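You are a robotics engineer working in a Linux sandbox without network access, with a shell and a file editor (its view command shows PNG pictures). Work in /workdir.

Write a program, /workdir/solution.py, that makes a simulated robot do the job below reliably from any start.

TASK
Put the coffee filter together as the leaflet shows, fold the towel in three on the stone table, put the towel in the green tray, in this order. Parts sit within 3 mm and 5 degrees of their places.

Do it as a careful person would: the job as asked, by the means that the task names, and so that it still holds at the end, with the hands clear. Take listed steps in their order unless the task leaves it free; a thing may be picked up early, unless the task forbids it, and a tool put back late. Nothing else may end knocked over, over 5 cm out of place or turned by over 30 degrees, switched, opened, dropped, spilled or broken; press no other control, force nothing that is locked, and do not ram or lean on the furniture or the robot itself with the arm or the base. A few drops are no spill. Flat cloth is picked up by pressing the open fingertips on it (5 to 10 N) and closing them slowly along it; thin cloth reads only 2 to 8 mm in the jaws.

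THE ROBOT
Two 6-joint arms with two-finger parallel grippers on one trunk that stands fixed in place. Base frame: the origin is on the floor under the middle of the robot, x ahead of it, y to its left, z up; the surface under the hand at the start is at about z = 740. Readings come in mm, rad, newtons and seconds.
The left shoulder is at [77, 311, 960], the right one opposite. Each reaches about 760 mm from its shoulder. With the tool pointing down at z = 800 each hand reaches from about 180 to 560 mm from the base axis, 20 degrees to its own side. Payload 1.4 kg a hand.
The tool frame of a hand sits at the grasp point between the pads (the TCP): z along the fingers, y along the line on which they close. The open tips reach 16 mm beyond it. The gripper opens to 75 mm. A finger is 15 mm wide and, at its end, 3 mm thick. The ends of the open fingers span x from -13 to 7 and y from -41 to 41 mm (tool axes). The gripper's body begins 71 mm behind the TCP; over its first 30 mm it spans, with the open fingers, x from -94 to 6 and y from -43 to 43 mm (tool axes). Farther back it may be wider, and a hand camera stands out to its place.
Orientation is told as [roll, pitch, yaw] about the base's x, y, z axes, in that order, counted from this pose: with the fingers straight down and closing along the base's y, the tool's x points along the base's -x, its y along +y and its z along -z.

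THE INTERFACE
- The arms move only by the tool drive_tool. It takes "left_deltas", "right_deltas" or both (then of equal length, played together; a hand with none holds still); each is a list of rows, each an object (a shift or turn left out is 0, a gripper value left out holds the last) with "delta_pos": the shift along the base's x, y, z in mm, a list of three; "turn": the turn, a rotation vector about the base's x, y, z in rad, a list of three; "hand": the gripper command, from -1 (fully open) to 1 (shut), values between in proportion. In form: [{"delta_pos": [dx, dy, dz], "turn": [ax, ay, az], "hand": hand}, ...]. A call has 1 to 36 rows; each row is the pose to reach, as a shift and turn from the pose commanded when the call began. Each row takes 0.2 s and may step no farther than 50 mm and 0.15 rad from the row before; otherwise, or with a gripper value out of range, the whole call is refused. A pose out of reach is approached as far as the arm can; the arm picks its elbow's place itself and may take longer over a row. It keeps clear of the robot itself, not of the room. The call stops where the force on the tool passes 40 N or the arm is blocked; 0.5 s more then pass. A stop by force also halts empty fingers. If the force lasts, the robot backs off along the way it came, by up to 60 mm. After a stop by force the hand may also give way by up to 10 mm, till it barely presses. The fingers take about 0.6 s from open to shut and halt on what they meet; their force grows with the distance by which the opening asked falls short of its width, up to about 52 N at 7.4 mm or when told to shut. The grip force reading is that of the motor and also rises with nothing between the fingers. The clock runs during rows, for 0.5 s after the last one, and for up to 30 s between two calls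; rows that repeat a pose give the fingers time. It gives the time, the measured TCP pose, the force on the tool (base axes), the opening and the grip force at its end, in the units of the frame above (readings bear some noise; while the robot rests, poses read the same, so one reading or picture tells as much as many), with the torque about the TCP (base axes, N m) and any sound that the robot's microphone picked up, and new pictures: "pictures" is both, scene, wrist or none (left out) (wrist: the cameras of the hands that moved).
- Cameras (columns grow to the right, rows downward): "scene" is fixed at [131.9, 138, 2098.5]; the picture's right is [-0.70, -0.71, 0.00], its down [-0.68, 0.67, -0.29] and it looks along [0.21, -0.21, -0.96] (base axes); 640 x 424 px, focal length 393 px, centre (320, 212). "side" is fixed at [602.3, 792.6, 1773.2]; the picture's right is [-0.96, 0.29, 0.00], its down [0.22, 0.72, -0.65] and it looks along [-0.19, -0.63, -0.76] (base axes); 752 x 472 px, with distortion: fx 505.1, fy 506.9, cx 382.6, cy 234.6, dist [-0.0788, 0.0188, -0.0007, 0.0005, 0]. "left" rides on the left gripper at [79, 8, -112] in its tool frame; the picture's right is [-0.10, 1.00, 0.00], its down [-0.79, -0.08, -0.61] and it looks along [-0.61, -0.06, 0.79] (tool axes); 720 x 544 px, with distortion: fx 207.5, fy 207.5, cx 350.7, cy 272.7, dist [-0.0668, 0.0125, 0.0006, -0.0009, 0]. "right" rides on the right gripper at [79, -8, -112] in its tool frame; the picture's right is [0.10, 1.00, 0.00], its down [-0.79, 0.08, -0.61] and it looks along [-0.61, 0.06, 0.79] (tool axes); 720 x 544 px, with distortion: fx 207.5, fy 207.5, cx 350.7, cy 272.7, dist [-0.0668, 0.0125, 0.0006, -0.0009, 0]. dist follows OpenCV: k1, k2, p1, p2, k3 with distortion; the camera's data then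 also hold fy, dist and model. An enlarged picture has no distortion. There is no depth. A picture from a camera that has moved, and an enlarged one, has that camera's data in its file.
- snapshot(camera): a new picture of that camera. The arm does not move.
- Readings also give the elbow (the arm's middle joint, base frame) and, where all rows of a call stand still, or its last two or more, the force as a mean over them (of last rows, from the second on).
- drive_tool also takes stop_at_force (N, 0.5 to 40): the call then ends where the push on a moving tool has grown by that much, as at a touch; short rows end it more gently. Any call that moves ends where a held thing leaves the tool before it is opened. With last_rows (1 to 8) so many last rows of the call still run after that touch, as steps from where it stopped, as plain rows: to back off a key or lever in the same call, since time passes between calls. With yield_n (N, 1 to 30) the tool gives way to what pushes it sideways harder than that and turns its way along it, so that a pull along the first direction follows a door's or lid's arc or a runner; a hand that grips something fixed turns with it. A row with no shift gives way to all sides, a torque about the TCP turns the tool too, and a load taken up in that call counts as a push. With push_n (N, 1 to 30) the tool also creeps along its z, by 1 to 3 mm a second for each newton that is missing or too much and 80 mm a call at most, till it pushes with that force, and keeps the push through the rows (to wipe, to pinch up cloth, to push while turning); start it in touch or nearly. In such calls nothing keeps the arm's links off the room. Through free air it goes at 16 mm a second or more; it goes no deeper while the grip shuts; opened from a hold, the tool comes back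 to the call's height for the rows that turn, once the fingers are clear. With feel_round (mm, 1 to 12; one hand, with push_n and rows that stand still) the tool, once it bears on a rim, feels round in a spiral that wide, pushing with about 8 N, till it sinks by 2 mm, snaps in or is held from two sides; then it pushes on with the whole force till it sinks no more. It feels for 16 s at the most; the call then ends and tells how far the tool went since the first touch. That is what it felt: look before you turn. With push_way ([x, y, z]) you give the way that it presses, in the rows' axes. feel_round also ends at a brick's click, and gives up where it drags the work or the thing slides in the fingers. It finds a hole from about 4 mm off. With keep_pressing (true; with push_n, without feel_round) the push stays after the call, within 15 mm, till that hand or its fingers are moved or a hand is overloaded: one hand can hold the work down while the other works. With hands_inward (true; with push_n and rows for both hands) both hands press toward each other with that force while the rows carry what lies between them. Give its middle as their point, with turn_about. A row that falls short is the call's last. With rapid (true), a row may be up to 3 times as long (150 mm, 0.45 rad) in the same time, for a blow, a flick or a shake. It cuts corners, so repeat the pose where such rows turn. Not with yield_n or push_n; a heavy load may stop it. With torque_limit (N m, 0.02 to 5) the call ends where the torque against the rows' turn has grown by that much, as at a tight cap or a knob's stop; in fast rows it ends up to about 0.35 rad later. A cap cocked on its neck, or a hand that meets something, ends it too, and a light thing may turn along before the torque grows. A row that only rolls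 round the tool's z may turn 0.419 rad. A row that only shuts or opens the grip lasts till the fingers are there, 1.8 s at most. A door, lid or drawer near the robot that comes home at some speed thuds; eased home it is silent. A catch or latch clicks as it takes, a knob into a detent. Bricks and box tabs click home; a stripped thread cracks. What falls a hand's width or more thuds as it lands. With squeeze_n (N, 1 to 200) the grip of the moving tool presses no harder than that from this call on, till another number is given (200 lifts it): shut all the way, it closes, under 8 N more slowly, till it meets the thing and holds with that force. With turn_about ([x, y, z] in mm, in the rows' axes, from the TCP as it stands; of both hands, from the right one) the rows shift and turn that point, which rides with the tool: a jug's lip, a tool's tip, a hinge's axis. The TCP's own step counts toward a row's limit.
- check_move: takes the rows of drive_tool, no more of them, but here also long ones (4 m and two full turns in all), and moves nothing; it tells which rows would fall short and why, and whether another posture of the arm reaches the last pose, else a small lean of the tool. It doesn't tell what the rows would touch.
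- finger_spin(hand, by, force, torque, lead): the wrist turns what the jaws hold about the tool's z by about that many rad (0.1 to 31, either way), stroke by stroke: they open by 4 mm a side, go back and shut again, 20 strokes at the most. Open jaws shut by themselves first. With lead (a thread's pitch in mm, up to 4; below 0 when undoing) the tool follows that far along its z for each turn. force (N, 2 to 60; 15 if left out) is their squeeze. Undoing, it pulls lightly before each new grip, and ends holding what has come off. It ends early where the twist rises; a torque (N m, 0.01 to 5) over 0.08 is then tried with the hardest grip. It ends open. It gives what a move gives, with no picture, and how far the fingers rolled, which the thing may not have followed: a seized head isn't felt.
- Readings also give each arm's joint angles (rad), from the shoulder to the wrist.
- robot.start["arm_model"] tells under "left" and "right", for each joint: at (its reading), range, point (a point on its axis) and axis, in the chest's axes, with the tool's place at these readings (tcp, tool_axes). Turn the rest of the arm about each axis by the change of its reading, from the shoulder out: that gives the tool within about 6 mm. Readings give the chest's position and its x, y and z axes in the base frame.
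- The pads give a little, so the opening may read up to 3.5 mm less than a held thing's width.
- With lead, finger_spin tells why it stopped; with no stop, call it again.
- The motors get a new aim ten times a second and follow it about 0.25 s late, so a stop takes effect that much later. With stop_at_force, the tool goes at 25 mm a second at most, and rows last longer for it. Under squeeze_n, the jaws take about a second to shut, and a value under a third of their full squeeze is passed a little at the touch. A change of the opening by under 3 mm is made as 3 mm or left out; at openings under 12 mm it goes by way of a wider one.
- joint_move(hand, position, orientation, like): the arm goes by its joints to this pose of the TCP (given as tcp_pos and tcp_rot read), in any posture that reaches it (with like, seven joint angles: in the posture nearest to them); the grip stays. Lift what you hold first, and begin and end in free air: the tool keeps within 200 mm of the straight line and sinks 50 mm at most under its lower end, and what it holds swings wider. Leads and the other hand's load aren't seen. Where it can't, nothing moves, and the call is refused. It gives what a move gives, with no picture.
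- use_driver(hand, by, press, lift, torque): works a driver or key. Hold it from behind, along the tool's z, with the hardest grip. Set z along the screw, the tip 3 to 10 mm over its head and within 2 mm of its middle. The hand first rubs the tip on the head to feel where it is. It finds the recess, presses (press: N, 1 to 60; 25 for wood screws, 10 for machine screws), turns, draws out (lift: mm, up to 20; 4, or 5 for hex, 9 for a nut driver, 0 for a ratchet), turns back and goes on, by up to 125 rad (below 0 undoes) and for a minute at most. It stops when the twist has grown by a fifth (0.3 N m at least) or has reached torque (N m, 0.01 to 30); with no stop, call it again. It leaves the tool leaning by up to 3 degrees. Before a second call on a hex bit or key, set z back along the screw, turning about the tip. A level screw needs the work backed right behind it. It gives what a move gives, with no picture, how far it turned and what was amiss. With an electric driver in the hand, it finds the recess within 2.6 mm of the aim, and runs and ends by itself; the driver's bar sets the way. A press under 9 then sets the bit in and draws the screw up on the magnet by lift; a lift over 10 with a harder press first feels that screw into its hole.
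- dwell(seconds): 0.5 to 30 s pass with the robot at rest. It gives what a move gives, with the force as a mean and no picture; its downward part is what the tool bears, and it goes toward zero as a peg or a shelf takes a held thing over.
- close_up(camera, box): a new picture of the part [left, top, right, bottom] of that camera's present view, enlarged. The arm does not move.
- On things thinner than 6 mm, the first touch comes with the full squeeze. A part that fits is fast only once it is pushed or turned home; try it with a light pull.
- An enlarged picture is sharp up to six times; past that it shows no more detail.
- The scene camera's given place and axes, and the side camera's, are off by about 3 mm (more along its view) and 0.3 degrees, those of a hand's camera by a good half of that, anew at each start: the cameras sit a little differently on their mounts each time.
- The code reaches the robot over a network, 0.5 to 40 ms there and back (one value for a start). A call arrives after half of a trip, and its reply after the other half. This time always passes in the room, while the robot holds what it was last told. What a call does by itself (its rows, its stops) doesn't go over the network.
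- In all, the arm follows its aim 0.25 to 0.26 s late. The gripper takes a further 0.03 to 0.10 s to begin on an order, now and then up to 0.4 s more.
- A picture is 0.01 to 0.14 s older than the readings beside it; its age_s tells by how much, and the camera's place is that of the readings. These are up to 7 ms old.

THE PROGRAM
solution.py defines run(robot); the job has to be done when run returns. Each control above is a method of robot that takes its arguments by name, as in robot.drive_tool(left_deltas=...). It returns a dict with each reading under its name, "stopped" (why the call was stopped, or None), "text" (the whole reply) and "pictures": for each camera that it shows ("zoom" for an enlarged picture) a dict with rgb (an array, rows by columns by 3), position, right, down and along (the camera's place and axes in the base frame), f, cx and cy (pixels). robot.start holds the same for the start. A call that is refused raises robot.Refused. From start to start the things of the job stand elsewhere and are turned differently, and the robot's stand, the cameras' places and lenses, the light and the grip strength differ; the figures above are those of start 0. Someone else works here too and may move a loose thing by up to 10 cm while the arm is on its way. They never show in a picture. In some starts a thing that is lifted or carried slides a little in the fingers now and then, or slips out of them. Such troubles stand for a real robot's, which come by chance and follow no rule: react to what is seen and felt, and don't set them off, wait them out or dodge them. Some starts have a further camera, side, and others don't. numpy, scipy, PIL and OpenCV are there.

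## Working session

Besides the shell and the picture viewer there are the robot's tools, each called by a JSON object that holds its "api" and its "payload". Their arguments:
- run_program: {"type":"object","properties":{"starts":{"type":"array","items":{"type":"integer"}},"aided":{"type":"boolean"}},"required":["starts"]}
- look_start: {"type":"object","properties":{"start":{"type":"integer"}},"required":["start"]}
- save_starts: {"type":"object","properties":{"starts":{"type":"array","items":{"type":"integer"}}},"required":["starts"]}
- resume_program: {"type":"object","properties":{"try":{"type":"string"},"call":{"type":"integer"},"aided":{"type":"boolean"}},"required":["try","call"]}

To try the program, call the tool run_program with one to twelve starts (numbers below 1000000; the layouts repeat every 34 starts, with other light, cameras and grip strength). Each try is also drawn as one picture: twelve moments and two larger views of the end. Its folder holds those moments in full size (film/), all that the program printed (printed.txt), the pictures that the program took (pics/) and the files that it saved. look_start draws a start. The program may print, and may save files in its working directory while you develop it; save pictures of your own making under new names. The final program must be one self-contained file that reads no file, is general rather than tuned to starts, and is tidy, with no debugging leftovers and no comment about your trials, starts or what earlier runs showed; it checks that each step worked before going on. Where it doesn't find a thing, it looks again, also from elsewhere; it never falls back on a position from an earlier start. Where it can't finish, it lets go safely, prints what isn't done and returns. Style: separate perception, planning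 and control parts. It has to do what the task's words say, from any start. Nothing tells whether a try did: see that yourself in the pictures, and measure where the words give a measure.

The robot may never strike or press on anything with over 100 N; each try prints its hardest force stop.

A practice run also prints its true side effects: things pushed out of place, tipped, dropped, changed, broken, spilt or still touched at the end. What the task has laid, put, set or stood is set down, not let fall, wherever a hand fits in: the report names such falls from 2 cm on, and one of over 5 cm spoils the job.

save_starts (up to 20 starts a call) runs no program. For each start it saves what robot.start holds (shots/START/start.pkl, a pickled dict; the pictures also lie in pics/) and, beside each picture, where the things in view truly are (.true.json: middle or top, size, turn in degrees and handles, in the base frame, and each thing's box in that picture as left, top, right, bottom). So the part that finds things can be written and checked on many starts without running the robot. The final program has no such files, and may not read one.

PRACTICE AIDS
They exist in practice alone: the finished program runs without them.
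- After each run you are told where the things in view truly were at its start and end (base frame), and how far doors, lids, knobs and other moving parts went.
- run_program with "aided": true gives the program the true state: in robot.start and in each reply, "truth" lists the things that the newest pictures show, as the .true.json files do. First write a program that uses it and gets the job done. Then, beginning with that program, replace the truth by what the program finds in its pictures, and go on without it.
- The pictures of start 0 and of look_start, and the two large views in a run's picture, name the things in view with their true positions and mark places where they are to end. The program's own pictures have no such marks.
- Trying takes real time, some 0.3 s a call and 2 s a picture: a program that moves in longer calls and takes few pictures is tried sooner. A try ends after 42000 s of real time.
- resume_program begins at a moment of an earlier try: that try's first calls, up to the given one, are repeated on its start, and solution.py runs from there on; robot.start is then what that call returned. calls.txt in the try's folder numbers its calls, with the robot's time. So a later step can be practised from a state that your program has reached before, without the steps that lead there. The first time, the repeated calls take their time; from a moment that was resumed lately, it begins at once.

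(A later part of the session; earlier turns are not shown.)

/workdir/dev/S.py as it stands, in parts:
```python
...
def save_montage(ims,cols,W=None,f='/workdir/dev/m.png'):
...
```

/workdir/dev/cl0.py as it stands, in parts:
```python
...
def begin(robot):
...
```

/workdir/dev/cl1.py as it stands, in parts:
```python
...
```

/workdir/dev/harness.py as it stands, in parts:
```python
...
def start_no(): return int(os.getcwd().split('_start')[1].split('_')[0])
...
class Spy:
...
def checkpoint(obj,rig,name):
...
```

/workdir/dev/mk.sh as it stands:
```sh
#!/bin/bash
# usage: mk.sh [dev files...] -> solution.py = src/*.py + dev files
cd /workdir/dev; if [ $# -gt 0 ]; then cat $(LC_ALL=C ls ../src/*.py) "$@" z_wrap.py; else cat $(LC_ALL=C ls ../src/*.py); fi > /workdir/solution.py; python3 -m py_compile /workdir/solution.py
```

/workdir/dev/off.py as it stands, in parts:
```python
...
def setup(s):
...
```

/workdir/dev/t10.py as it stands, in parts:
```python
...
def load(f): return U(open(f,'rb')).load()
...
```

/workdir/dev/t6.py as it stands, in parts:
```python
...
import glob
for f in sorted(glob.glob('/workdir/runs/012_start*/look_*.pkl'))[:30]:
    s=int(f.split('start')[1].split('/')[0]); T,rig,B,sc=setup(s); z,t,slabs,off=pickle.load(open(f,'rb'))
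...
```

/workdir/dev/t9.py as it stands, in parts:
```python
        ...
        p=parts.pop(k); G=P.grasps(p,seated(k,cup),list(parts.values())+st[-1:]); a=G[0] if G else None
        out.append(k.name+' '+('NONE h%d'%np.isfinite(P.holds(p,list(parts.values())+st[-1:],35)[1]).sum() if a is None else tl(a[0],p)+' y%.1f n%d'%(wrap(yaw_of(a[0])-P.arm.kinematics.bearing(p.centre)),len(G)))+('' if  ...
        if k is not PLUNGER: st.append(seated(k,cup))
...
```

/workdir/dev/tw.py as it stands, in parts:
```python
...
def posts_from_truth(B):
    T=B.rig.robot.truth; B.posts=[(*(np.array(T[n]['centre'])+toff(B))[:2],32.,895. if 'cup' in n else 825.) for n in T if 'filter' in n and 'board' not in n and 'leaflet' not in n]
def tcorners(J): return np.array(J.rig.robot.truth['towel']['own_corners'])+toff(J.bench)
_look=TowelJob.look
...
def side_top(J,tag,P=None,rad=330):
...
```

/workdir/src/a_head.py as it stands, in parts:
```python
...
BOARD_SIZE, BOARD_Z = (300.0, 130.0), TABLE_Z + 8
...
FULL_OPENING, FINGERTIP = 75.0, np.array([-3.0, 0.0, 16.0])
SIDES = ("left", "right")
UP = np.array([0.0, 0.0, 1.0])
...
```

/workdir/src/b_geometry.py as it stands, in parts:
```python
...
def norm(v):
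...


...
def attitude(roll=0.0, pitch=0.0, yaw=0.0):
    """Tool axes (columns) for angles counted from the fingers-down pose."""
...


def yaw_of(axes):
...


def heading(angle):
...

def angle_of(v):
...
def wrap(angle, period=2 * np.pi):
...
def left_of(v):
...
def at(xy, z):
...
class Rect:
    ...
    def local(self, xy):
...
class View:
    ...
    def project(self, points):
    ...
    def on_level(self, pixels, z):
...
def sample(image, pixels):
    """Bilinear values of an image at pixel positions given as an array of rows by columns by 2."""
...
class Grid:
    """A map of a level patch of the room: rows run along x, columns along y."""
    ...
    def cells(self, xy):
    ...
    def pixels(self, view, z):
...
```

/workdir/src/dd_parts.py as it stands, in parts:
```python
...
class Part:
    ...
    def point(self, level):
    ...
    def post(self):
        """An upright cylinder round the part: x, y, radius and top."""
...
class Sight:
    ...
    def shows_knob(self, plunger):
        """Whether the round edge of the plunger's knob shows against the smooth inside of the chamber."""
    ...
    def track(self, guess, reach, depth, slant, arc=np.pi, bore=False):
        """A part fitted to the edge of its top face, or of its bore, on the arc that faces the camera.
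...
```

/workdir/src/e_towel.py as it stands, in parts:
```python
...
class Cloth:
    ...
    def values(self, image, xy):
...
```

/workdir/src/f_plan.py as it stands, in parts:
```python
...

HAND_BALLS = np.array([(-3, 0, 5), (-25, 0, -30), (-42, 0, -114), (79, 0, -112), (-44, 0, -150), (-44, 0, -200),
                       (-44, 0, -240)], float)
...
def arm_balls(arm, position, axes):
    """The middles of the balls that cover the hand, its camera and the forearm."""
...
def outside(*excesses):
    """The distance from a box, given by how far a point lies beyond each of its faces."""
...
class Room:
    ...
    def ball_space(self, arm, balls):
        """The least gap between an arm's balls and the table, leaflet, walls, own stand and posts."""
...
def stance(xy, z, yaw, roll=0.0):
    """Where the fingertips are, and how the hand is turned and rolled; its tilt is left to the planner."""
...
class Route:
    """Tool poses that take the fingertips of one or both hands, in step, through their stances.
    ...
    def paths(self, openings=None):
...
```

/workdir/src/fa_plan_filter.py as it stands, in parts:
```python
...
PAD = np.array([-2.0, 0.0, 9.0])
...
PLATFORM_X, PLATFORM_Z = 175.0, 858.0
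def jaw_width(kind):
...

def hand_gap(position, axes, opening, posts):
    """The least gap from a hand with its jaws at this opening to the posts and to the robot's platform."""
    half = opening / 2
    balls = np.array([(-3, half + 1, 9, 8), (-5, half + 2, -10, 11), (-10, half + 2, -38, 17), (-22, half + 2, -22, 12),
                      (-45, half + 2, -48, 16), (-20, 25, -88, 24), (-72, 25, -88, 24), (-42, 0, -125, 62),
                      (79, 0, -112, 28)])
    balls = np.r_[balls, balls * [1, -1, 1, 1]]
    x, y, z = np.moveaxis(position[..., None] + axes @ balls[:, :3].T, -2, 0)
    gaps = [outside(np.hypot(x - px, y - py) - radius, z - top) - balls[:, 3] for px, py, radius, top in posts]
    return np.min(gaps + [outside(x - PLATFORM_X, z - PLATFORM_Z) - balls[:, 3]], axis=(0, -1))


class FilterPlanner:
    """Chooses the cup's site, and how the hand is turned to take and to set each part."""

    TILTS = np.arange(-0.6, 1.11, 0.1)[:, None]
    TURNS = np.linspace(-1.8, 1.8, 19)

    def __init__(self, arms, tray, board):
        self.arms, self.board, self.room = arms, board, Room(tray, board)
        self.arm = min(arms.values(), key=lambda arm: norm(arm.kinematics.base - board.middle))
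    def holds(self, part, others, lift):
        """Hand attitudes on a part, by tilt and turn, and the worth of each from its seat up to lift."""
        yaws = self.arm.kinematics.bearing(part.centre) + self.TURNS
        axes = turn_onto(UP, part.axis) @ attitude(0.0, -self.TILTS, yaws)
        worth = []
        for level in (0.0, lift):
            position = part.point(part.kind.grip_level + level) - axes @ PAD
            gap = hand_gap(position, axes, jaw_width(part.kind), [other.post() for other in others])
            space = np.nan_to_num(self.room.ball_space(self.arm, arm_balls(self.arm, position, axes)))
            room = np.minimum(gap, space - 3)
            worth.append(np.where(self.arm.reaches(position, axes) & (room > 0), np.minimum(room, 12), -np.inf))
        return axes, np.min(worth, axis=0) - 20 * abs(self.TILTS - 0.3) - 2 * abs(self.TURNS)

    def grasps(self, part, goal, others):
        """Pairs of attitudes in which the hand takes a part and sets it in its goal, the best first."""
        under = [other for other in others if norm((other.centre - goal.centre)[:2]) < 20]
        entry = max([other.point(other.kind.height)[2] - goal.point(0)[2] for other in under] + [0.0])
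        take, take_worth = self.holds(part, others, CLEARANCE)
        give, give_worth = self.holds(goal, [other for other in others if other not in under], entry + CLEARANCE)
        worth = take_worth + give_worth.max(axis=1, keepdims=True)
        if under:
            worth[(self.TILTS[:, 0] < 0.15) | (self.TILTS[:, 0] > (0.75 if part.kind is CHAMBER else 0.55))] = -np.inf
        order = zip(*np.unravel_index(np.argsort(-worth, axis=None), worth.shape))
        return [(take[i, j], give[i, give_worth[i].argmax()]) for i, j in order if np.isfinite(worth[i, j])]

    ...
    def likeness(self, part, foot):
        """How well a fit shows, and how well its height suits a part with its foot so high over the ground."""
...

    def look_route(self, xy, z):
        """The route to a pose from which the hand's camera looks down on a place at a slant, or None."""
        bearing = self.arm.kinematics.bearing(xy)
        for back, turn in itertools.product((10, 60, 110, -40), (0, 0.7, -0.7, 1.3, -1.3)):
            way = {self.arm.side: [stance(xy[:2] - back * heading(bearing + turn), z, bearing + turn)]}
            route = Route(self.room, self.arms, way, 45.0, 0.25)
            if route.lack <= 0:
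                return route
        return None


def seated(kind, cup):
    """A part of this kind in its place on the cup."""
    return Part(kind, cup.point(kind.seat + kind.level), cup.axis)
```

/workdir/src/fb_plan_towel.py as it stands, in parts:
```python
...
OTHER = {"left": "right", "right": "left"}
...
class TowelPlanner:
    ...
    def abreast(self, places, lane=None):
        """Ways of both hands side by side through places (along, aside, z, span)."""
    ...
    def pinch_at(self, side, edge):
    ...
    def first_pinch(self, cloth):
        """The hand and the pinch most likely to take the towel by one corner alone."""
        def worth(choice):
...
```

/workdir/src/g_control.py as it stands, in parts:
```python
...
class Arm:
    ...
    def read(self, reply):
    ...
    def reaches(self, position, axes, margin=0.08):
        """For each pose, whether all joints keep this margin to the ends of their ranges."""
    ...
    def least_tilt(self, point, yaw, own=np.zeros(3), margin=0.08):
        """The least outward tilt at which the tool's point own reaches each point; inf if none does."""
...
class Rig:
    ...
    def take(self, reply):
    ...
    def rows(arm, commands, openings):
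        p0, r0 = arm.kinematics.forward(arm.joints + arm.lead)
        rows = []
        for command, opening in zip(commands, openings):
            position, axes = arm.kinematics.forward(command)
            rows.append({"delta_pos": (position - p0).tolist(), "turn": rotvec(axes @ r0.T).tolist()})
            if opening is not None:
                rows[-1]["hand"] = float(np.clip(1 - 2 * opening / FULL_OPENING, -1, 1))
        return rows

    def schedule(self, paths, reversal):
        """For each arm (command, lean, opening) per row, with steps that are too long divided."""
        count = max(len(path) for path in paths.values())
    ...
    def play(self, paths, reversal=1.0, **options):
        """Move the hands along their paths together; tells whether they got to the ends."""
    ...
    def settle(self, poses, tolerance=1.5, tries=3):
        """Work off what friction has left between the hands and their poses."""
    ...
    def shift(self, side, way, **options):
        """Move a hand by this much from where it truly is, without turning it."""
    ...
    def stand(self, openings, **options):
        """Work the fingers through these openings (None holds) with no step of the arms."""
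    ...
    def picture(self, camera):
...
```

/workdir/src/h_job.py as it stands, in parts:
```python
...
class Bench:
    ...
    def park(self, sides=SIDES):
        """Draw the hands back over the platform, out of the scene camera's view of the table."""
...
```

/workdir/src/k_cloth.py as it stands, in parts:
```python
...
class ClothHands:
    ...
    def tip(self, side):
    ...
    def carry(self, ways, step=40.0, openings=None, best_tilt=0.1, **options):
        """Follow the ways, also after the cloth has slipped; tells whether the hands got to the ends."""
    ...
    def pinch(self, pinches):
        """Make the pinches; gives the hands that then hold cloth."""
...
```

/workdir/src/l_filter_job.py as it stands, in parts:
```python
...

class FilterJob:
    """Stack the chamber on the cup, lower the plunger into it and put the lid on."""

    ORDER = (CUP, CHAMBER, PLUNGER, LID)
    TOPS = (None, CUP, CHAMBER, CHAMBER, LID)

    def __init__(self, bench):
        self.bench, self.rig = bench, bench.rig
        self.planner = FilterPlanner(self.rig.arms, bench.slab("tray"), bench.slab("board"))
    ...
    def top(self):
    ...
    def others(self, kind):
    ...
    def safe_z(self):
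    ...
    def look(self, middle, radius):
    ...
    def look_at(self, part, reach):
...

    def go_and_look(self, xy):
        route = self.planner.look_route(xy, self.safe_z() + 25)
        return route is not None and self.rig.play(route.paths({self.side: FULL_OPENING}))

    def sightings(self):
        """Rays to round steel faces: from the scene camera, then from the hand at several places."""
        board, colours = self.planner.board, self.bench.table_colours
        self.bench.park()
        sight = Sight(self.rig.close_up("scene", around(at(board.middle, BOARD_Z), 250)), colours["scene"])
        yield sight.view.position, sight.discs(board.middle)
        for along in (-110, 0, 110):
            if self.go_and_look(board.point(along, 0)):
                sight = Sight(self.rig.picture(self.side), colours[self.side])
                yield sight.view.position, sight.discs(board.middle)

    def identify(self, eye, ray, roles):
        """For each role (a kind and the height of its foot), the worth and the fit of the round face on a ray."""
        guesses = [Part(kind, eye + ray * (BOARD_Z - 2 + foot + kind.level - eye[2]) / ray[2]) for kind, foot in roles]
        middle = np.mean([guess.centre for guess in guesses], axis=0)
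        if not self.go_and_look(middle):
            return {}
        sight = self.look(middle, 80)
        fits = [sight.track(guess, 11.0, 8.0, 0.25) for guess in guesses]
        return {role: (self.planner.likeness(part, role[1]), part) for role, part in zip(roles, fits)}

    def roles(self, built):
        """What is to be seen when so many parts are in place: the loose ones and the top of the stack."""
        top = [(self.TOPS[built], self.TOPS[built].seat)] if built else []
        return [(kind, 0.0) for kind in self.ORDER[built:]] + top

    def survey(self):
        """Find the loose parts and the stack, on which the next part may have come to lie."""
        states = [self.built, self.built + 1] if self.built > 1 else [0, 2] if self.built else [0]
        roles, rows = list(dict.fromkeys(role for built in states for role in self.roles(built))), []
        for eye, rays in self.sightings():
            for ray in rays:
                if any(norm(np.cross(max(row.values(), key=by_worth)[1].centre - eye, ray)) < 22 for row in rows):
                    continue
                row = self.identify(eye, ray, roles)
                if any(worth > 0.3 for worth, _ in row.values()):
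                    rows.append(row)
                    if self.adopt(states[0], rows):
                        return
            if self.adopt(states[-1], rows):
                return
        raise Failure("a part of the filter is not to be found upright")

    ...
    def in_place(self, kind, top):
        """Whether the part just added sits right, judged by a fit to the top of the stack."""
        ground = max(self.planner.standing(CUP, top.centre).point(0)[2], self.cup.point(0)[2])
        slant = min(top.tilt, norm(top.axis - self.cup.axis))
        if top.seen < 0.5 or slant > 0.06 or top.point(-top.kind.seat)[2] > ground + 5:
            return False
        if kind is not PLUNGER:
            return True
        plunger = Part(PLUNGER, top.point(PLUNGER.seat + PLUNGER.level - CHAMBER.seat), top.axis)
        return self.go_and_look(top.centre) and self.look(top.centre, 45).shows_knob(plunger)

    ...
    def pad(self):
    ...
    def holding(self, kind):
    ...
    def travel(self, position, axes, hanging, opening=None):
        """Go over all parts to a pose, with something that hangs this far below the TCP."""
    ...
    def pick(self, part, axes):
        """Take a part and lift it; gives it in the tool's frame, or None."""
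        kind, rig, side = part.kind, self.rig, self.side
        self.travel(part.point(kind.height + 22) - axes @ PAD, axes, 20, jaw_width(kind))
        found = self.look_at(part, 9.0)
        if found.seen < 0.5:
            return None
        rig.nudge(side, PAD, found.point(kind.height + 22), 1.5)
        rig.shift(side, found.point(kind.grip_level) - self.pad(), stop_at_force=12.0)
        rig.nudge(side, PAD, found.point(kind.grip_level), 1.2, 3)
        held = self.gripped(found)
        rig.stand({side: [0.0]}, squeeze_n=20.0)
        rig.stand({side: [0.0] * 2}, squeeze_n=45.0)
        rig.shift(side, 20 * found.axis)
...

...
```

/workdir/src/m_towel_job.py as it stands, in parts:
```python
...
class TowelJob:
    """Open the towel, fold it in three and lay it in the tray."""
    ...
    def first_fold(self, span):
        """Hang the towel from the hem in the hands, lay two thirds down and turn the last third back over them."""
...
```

View /workdir/dev/m.png

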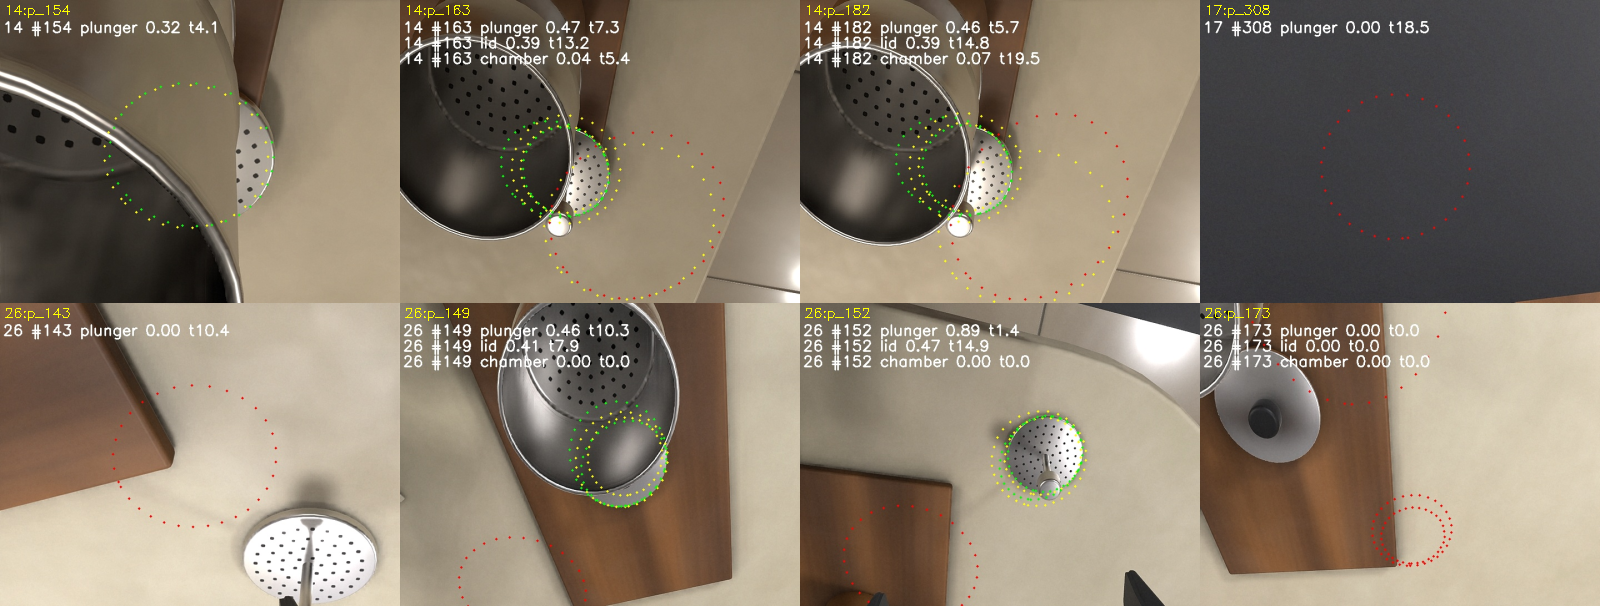

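```bash
cd /workdir/src; cat > ../dev/ed.py <<'E'
def sub(f,a,b):
    f='/workdir/src/'+f if '/' not in f else f
    s=open(f).read(); assert s.count(a)>=1,(f,a); open(f,'w').write(s.replace(a,b))
def between(f,a,b,new):
    f='/workdir/src/'+f if '/' not in f else f
    s=open(f).read(); i=s.index(a); j=s.index(b,i) if b else len(s); open(f,'w').write(s[:i]+new+s[j:])
E
cd ../dev; python3 - <<'E'
from ed import *
f='fa_plan_filter.py'
between(f,'def hand_gap','class FilterPlanner','''def post_gap(points, posts):
    """The distance of points from the posts and from the robot's platform."""
    x, y, z = np.moveaxis(points, -1, 0)
    gaps = [outside(np.hypot(x - px, y - py) - radius, z - top) for px, py, radius, top in posts]
    return np.min(gaps + [outside(x - PLATFORM_X, z - PLATFORM_Z)], axis=0)


def hand_gap(position, axes, opening, posts):
    """The least gap round a hand with its jaws at this opening."""
    half = opening / 2
    balls = np.array([(-3, half + 1, 9, 8), (-5, half + 2, -10, 11), (-10, half + 2, -38, 17), (-22, half + 2, -22, 12),
                      (-45, half + 2, -48, 16), (-20, 25, -88, 24), (-72, 25, -88, 24), (-42, 0, -125, 62),
                      (*CAMERA, 28)])
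    balls = np.r_[balls, balls * [1, -1, 1, 1]]
    middles = position[..., None, :] + np.swapaxes(axes @ balls[:, :3].T, -1, -2)
    return np.min(post_gap(middles, posts) - balls[:, 3], axis=-1)


def in_sight(position, axes, point, posts):
    """Whether the camera of a hand in this pose has a free view of a point."""
    eye = position + axes @ CAMERA
    ray = point + (eye - point)[..., None, :] * np.linspace(0.1, 0.9, 17)[:, None]
    return post_gap(ray, [post for post in posts if norm(point[:2] - post[:2]) > 20]).min(axis=-1) > 3


''')
between(f,'        worth = []','    def grasps','''        worth, posts = [], [other.post() for other in others]
        for level in (0.0, lift):
            position = part.point(part.kind.grip_level + level) - axes @ PAD
            space = np.nan_to_num(self.room.ball_space(self.arm, arm_balls(self.arm, position, axes)))
            room = np.minimum(hand_gap(position, axes, jaw_width(part.kind), posts), space - 3)
            worth.append(np.where(self.arm.reaches(position, axes) & (room > 0), np.minimum(room, 12), -np.inf))
        return axes, (np.min(worth, axis=0) + 6 * in_sight(position, axes, part.centre, posts)
                      - 20 * abs(self.TILTS - 0.3) - 2 * abs(self.TURNS))

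''')
between(f,'    def look_route','def seated','''    def look_routes(self, point, z, others):
        """Routes to poses from which the hand's camera looks down on a point at a slant, from several sides."""
        bearing, posts = self.arm.kinematics.bearing(point), [other.post() for other in others]
        for turn in (0, 0.8, -0.8, 1.5, -1.5):
            for back in (10, 60, -30, 110):
                way = [stance(point[:2] - back * heading(bearing + turn), z, bearing + turn)]
                route = Route(self.room, self.arms, {self.arm.side: way}, 45.0, 0.25)
                if route.lack <= 0 and in_sight(*(poses[-1] for poses in route.poses[self.arm.side]), point, posts):
                    yield route
                    break


''')
sub('f_plan.py','''HAND_BALLS = np.array([(-3, 0, 5), (-25, 0, -30), (-42, 0, -114), (79, 0, -112), (-44, 0, -150), (-44, 0, -200),''','''CAMERA = np.array([79.0, 0.0, -112.0])
HAND_BALLS = np.array([(-3, 0, 5), (-25, 0, -30), (-42, 0, -114), CAMERA, (-44, 0, -150), (-44, 0, -200),''')
f='l_filter_job.py'
between(f,'    def go_and_look','    def sightings','''    def viewpoints(self, point, count):
        """Take the hand to one place after another from which it sees a point."""
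        for route in itertools.islice(self.planner.look_routes(point, self.safe_z() + 25, self.others(None)), count):
            if self.rig.play(route.paths({self.side: FULL_OPENING})):
                yield

''')
sub(f,'''            if self.go_and_look(board.point(along, 0)):
''','''            for _ in self.viewpoints(at(board.point(along, 0), BOARD_Z + 70), 1):
''')
between(f,'        if not self.go_and_look(middle):','    def roles','''        rows = []
        for _ in self.viewpoints(middle, 3):
            sight = self.look(middle, 80)
            fits = [sight.track(guess, 11.0, 8.0, 0.25) for guess in guesses]
            rows.append({role: (self.planner.likeness(part, role[1]), part) for role, part in zip(roles, fits)})
            if best_worth(rows[-1]) > 0.6 or len(rows) > 1 and max(part.seen for part in fits) < 0.15:
                break
        return max(rows, key=best_worth, default={})

''')
sub(f,'if any(worth > 0.3 for worth, _ in row.values()):','if best_worth(row) > 0.3:')
sub(f,'return self.go_and_look(top.centre) and self.look(top.centre, 45).shows_knob(plunger)','return any(self.look(top.centre, 45).shows_knob(plunger) for _ in self.viewpoints(top.centre, 2))')
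sub(f,'''        found = self.look_at(part, 9.0)
        if found.seen < 0.5:
            return None
''','''        found = self.look_at(part, 9.0)
        if found.seen < 0.5:
            rig.shift(side, (self.safe_z() + 25 - self.pad()[2]) * UP)
            fits = (self.look_at(part, 9.0) for _ in self.viewpoints(part.centre, 2))
            found = next((other for other in fits if other.seen >= 0.5), None)
            if found is None:
                return None
            self.travel(found.point(kind.height + 22) - axes @ PAD, axes, 20, jaw_width(kind))
''')
sub(f,'''class FilterJob:''','''def best_worth(row):
    return max(map(by_worth, row.values()), default=-np.inf)


class FilterJob:''')
E
sed -i "s/('' if P.look_route(p.centre,870) else ' NOLOOK')/' v%d'%len(list(P.look_routes(p.centre,900,list(parts.values())+st[-1:])))/" t9.py; python3 t9.py | cut -c1-150 | grep -E "NONE|v0|v1|NO|^(14|26) "
```

```text
11 l cup moves 97 tilt 0.3 d0 r403 chamber 0.3 y0.0 n108 v5 plunger NONE h45 v5 lid 0.2 y-0.2 n19 v5 0.2s
14 r cup moves 29 tilt 0.3 d0 r396 chamber 0.3 y0.0 n84 v3 plunger 0.2 y-0.2 n58 v5 lid 0.3 y0.0 n63 v5 0.2s
17 l cup moves 70 tilt 0.4 d13 r423 chamber 0.3 y0.0 n106 v5 plunger NONE h39 v5 lid 0.5 y0.8 n20 v5 0.2s
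26 l cup moves 104 tilt 0.3 d0 r337 chamber 0.3 y-0.0 n76 v5 plunger 0.3 y1.4 n23 v5 lid 0.2 y0.8 n11 v5 0.1s
29 l cup moves 85 tilt 0.3 d13 r296 chamber NONE h29 v5 plunger 0.3 y-0.8 n50 v5 lid 0.2 y0.8 n12 v5 0.2s
32 NO SITE 2
```

```bash
cd /workdir/dev; python3 - <<'E'
from S import *
ims=[]
for d in sorted(glob.glob('../runs/017_start*'))+sorted(glob.glob('../runs/016_start*'))[:8]:
    f=sorted(glob.glob(d+'/look_*.pkl'))
    if not f: continue
    from t10 import load
    r=load(f[0]); v,t,off=r[0],r[1],r[3]
    g=Grid(np.array(t['centre'])+off,170,1.0); im=np.clip(sample(v.rgb,g.pixels(v,745))*1.25,0,255).astype(np.uint8)
    for i,c in enumerate(t['own_corners']):
        c=np.array(c)+off; p=v.on_level(v.project(c),745); u=g.cells(p).astype(int); cv2.circle(im,tuple(map(int,u)),5,(0,0,255) if c[2]<745 else (0,200,0),1)
    im=im[::-1,::-1].copy()
    for i,c in enumerate(t['own_corners']):
        c=np.array(c)+off; p=v.on_level(v.project(c),745); u=340-g.cells(p).astype(int); cv2.putText(im,str(i),(int(u[0])+6,int(u[1])-4),0,.5,(0,0,255),2)
    cv2.putText(im,d.split('start')[1],(4,20),0,.7,(0,0,0),2); ims.append(im)
save_montage(ims[:15],5,320)
E
grep -h "PINCH\|TAUT" ../runs/017_start*/log.txt | cut -c1-130 | head -40
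```

```text
PINCH left tip b45 w48 op 16.4 tilt 0.12 err [-1.  -5.1  5.9]
PINCH left tip b45 w48 op 12.2 tilt 0.14 err [ 2.8 11.9  4.5]
PINCH left tip b36 w48 op 3.4 tilt 0.14 err [  2.2 -10.7   4.1]
PINCH left tip b39 w48 op 3.1 tilt 0.11 err [1.5 1.6 5.4]
PINCH right tip b43 w48 op 2.3 tilt 0.12 err [0.8 4.6 2.5]
PINCH left tip b40 w48 op 3.2 tilt 0.14 err [ 2.3 -9.8  1.7]
PINCH left tip b55 w48 op 48.1 tilt 0.10 err [-1.7 -0.6 74.8]
PINCH left tip b55 w48 op 48.1 tilt 0.10 err [-6.5 -0.9 81.1]
PINCH left tip b46 w48 op 13.3 tilt 0.11 err [-3.   7.2  8.8]
PINCH left tip b44 w48 op 12.7 tilt 0.11 err [-2.3 -2.6  2.6]
PINCH right tip b43 w48 op 13.3 tilt 0.13 err [ 0.2  5.8 -1.7]
PINCH right flat b40 w42 op 2.9 tilt 0.11 err [ 1.7  4.4 -2.7]
PINCH left tip b33 w62 op 3.6 tilt 0.10 err [-0.6  0.3  3.2]
PINCH left flat b40 w42 op 15.1 tilt 0.13 err [-1.  11.2  0.8]
PINCH left tip b39 w48 op 4.4 tilt 0.14 err [0.5 5.5 4.1]
PINCH right tip b43 w48 op 3.4 tilt 0.12 err [-2.3  5.5 -0.6]
TAUT 314 True {'left': (1, 25, 4.4), 'right': (3, 61, 3.1)}
PINCH left tip b32 w62 op 2.0 tilt 0.09 err [-0.3  3.2 -2.6]
PINCH right tip b57 w48 op 5.1 tilt 0.14 err [3.5 6.9 2.1]
TAUT 490 False {'left': (3, 397, 0.4), 'right': (1, 61, 3.5)}
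PINCH left flat b40 w42 op 14.0 tilt 0.20 err [-9.4  3.6  2.2]
PINCH right tip b39 w48 op 10.1 tilt 0.12 err [-2.8  6.5  1.1]
PINCH left tip b32 w62 op 12.7 tilt 0.09 err [-4.1 -7.5  0.2]
PINCH left tip b33 w62 op 3.0 tilt 0.08 err [-4.1  7.5  0.2]
PINCH left tip b33 w62 op 4.3 tilt 0.10 err [-0.   3.8  0.2]
PINCH right tip b37 w48 op 2.4 tilt 0.18 err [3.1 5.  3.8]
PINCH left tip b38 w48 op 12.7 tilt 0.34 err [ 6.8 -3.9 -2.9]
PINCH left flat b40 w42 op 2.8 tilt 0.13 err [ 0.1 -6.9 -1.1]
PINCH right tip b35 w62 op 4.3 tilt 0.08 err [-1.   0.3 -2.4]
PINCH left tip b32 w62 op 12.4 tilt 0.09 err [-2.7 -5.8 -1.1]
PINCH left tip b39 w48 op 2.8 tilt 0.14 err [ 2.9 10.6  2.7]
PINCH left tip b26 w62 op 10.4 tilt 0.10 err [ 3.3  2.2 -1.4]
PINCH left tip b30 w62 op 3.0 tilt 0.11 err [ 2.2 -0.6 -0.7]
PINCH left tip b43 w48 op 11.6 tilt 0.16 err [  3.8 -12.5   1.1]
PINCH left tip b49 w48 op 10.3 tilt 0.12 err [ 0.8 -9.5  0.5]
PINCH left tip b44 w48 op 2.9 tilt 0.10 err [-0.  -2.4  2.7]
PINCH left tip b43 w48 op 5.5 tilt 0.12 err [0.7 2.3 3.2]
PINCH left tip b30 w62 op 9.7 tilt 0.11 err [ 0.5 -2.5 -2.1]
PINCH left tip b35 w62 op 8.8 tilt 0.09 err [-4.4  9.4  2.4]
PINCH left tip b25 w62 op 3.0 tilt 0.11 err [ 1.7 -2.7 -0.8]
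```

View /workdir/dev/m.png

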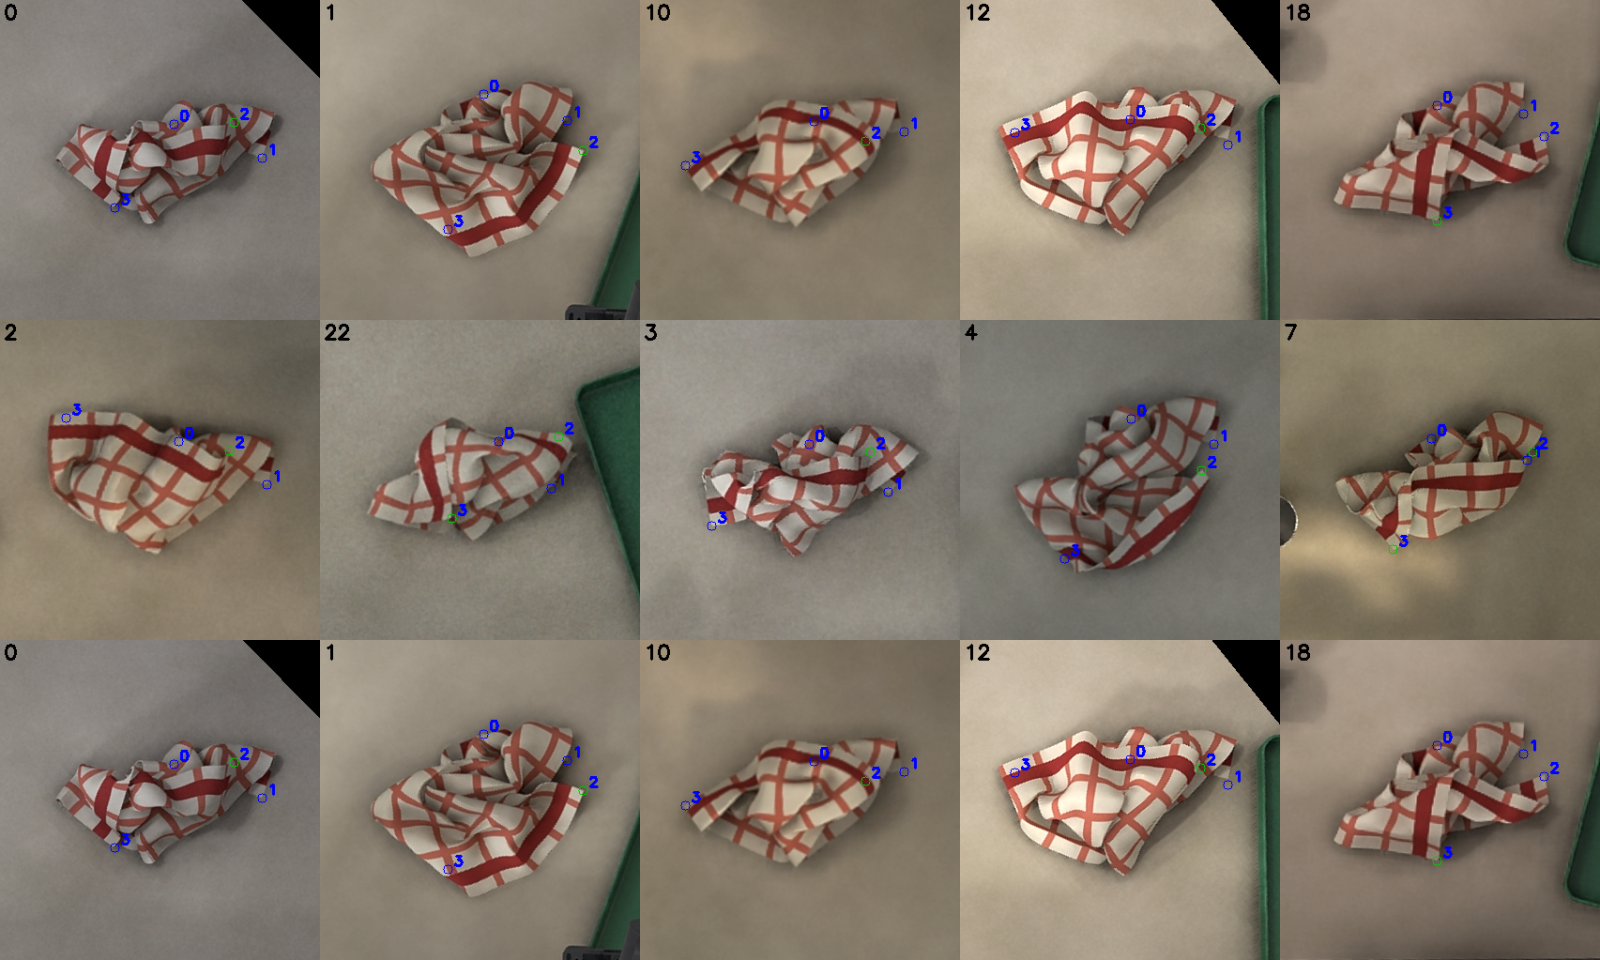

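```bash
cd /workdir/dev; cat vis.py; cat > t18.py <<'E'
from off import *
T,rig,B,sc=setup(3); 
for side,xy in (('left',(430,0)),('left',(380,-60)),('left',(480,-100))):
    arm=rig.arms[side]; b=arm.kinematics.bearing(np.array(xy))
    for z in (1180,1240,1290,1340):
        print(side,xy,z,[ '%.2f'%arm.least_tilt(at(xy,z),b+t,FINGERTIP) for t in (-1.2,-.8,-.4,0,.4,.8,1.2)])
arm=rig.arms['right']
for xy in ((430,-80),(350,-100),(500,-60)):
  b=arm.kinematics.bearing(np.array(xy))
  for z in (820,900,1020):
    print('right',xy,z,[ ''.join('X' if arm.reaches(at(xy,z),attitude(0,-tl,b+t)) else '.' for tl in (.6,.8,1,1.2,1.4,1.55)) for t in (-1.2,-.8,-.4,0,.4,.8,1.2)])
E
python3 t18.py
```

```text
def draw_cloth(c,view,tag='',size=None):
    im=np.clip(sample(view.rgb,c.grid.pixels(view,742))*1.4,0,255).astype(np.uint8); n=c.grid.count
    cv2.drawContours(im,cv2.findContours(c.mask.astype(np.uint8),cv2.RETR_EXTERNAL,cv2.CHAIN_APPROX_NONE)[0],-1,(0,255,255),1); im=im[::-1,::-1].copy()
    P=lambda p:tuple(int(round(n-1-a)) for a in c.grid.cells(p))
    for e in c.tips: cv2.line(im,P(e.point),P(e.point+e.outward*12),(0,0,255),2)
    for e in c.ends:
        col=(0,255,0) if e.corner>.6 else (255,255,0); cv2.line(im,P(e.point),P(e.point+e.outward*15),col,2); cv2.line(im,P(e.point),P(e.point+e.body*25),col,1)
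        cv2.putText(im,'%d/%d%s'%(e.corner*100,e.stripe,'' if e.bare>.5 else 'c'),P(e.point+e.outward*25+[0,30]),0,.42,col,1)
    cv2.putText(im,'%s A%.2f'%(tag,c.area/420/280),(4,18),0,.6,(255,255,255),2)
    return im,P
left (430, 0) 1180 ['inf', '1.15', '0.95', '0.90', '0.95', '1.15', 'inf']
left (430, 0) 1240 ['inf', '1.30', '1.15', '1.10', '1.15', '1.30', 'inf']
left (430, 0) 1290 ['inf', '1.45', '1.30', '1.25', '1.30', '1.45', 'inf']
left (430, 0) 1340 ['inf', 'inf', '1.50', '1.45', '1.50', 'inf', 'inf']
left (380, -60) 1180 ['inf', '1.15', '0.95', '0.90', '0.95', '1.15', 'inf']
left (380, -60) 1240 ['inf', '1.35', '1.15', '1.10', '1.15', '1.35', 'inf']
left (380, -60) 1290 ['inf', '1.45', '1.30', '1.25', '1.30', '1.45', 'inf']
left (380, -60) 1340 ['inf', 'inf', '1.50', '1.45', '1.50', 'inf', 'inf']
left (480, -100) 1180 ['inf', '1.40', '1.20', '1.15', '1.20', '1.40', 'inf']
left (480, -100) 1240 ['inf', 'inf', '1.40', '1.30', '1.40', 'inf', 'inf']
left (480, -100) 1290 ['inf', 'inf', 'inf', '1.50', 'inf', 'inf', 'inf']
left (480, -100) 1340 ['inf', 'inf', 'inf', 'inf', 'inf', 'inf', 'inf']
right (430, -80) 820 ['XXXXX.', 'XXXXX.', 'XXXX..', 'XXXX..', 'XXXX..', 'XXXXX.', 'XXXXX.']
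right (430, -80) 900 ['XXXXX.', 'XXXXXX', 'XXXXX.', 'XXXXX.', 'XXXXX.', 'XXXXXX', 'XXXXX.']
right (430, -80) 1020 ['XXXXX.', 'XXXXXX', 'XXXXXX', 'XXXXXX', 'XXXXXX', 'XXXXXX', 'XXXXX.']
right (350, -100) 820 ['XXXX..', 'XXXXX.', 'XXXX..', 'XXXX..', 'XXXX..', 'XXXXX.', 'XXXX..']
right (350, -100) 900 ['XXXX..', 'XXXXX.', 'XXXXX.', 'XXXXX.', 'XXXXX.', 'XXXXX.', 'XXXX..']
right (350, -100) 1020 ['XXXX..', 'XXXXXX', 'XXXXXX', 'XXXXXX', 'XXXXXX', 'XXXXXX', 'XXXX..']
right (500, -60) 820 ['XXXXX.', 'XXXXXX', 'XXXXX.', 'XXXXX.', 'XXXXX.', 'XXXXXX', 'XXXXX.']
right (500, -60) 900 ['XXXXX.', 'XXXXXX', 'XXXXXX', 'XXXXXX', 'XXXXXX', 'XXXXXX', 'XXXXX.']
right (500, -60) 1020 ['...XX.', 'XXXXXX', 'XXXXXX', 'XXXXXX', 'XXXXXX', 'XXXXXX', '...XX.']
```

```bash
cd /workdir/dev; cat > e16.py <<'E'
def wshot(J,h,tag):
    v=J.rig.picture(h); spy=J.rig.robot; C=tcorners(J); im=np.clip(v.rgb*1.2,0,255).astype(np.uint8)[::-1,::-1].copy()
    pickle.dump((v,C,{s:J.rig.arms[s].pose for s in SIDES},J.bench.table_colours[h],J.bench.slabs),open('air_%03d.pkl'%spy.n,'wb'))
    for i,p in enumerate(C): u=v.size-1-v.project(p); cv2.putText(im,str(i),(int(u[0]),int(u[1])),0,.6,(0,0,255),2)
    im=cv2.resize(im[:,88:632],(441,441),interpolation=cv2.INTER_AREA); cv2.putText(im,'%d #%d %s'%(start_no(),spy.n,tag),(4,432),0,.8,(255,255,255),2); cv2.imwrite('top_%03d.png'%spy.n,im[...,::-1])
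def state(J,h,tag):
    C=tcorners(J); t=J.hands.tip(h); d=np.linalg.norm(C-t,axis=1); y=yaw_of(J.rig.arms[h].aim[1]); F=np.c_[heading(y),left_of(heading(y))]
    print('HANG',tag,h,'op',J.rig.arms[h].opening,'near',d.argmin(),int(d.min()),np.c_[(C-t)[:,:2]@F,(C-t)[:,2]].astype(int).tolist()); return C,d
def air(J,h,point,yaws,deep):
    H=J.hands; arm=J.rig.arms[h]
    for yaw in yaws:
        d=at(heading(yaw),0); way={h:[stance(p,p[2],yaw) for p in (point-120*d,point-50*d,point+deep*d)]}
        if Route(J.bench.room,J.rig.arms,way,40.,1.2).lack<=0: break
    else: print('AIR none'); return False
    print('AIR yaw',round(float(yaw-yaws[0]),2))
    H.carry({h:way[h][:1]},45.,{h:75.},1.2); J.rig.settle({h:arm.aim},4.,1); wshot(J,h,'pre')
    H.carry({h:way[h][1:]},25.,{h:75.},1.2); wshot(J,h,'at'); J.rig.stand({h:[0.]*2},squeeze_n=25.); J.rig.picture(h); state(J,h,'grasped')
    return bool(H.holding([h]))
def run(robot):
    B=begin(robot); rig=B.rig; Spy.cur=rig.robot; posts_from_truth(B); J=TowelJob(B); H=J.hands; P=J.planner; c=J.look()
    ends=sorted([e for e in c.ends if e.bare>.5],key=lambda e:-(e.bare+.002*e.stripe+P.lane.local(e.point)[1]/200))
    h='left'; pinch=next(filter(None,(P.pinch_at(h,e) for e in ends)),None)
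    if pinch is None: h,pinch=P.first_pinch(c)
    print('HEMSIDE',np.sign(-pinch.edge.outward@left_of(heading(pinch.yaw))))
    if not J.take({h:pinch}): return
    for k in range(3):
        o=OTHER[h]; arm=rig.arms[h]; xy=P.lane.point(-90,0); b=arm.kinematics.bearing(xy); xy=arm.kinematics.base+heading(b)*min(norm(xy-arm.kinematics.base),490); st=H.stance(h)
        H.carry({h:[np.r_[st[:2],max(st[2],940),st[3:]],stance(xy,1275,b)]},best_tilt=1.); rig.take(rig.robot.dwell(seconds=1.0))
        if not H.holding([h]): print('LOST'); return
        side_top(J,'hang',at(xy,1020),300); C,d=state(J,h,'hang'); bo=rig.arms[o].kinematics.bearing(xy)
        for turn in (-.7,.3):
            y=bo+turn*rig.arms[h].sign; H.carry({o:[stance(xy-200*heading(y),1090,y)]},45.,{o:75.},.55); wshot(J,o,'view')
        i=d.argmin()
        if d.min()<60 and C[:,2].min()<1275-420:
            checkpoint(B,rig,'corner'); Bc=C[i^1]; want=wrap(angle_of(xy-Bc[:2])-bo); print('PARTNER r %d want %.2f'%(norm(Bc[:2]-xy),want))
            turn=np.clip(want,-1.0,1.0); rest=np.clip(turn-want,-.5,.5)
            if abs(rest)>.05:
                H.carry({h:[stance(xy,1275,b+rest)]},best_tilt=1.); rig.take(rig.robot.dwell(seconds=1.0)); wshot(J,o,'turned'); C,d=state(J,h,'turned'); Bc=C[i^1]; want=wrap(angle_of(xy-Bc[:2])-bo); turn=np.clip(want,-1.1,1.1); print('want %.2f'%want)
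            if air(J,o,Bc+[0,0,12],[bo+turn*f for f in (1,.8,.6,.3,0)],32):
                H.carry({o:[np.r_[H.tip(o)[:2]-60*heading(H.stance(o)[3]),1060,H.stance(o)[3:]]]},best_tilt=1.)
                H.carry(P.abreast([(-30,0,1190,235)])); side_top(J,'hem'); state(J,h,'hem'); state(J,o,'hem'); J.tag='held'; J.first_fold(235); B.park(); J.tag='f1'; J.look()
            return
        tail=C[C[:,2].argmin()]
        if tail[2]>900: H.carry({h:[stance(xy,1275-(tail[2]-880),b)]},best_tilt=1.); wshot(J,o,'low'); C=tcorners(J); tail=C[C[:,2].argmin()]
        if not air(J,o,at(tail,max(tail[2]+22,825)),[bo+t for t in (0,.3,-.3,.6,-.6)],30): return
        rig.stand({h:[60.]*2}); st=H.stance(h); H.carry({h:[np.r_[st[:2]-90*heading(st[3]),st[2:]]]},best_tilt=1.); B.park([h]); h=o
E
./mk.sh harness.py cl0.py cl1.py tw.py e16.py
```

```text
(no output)
```

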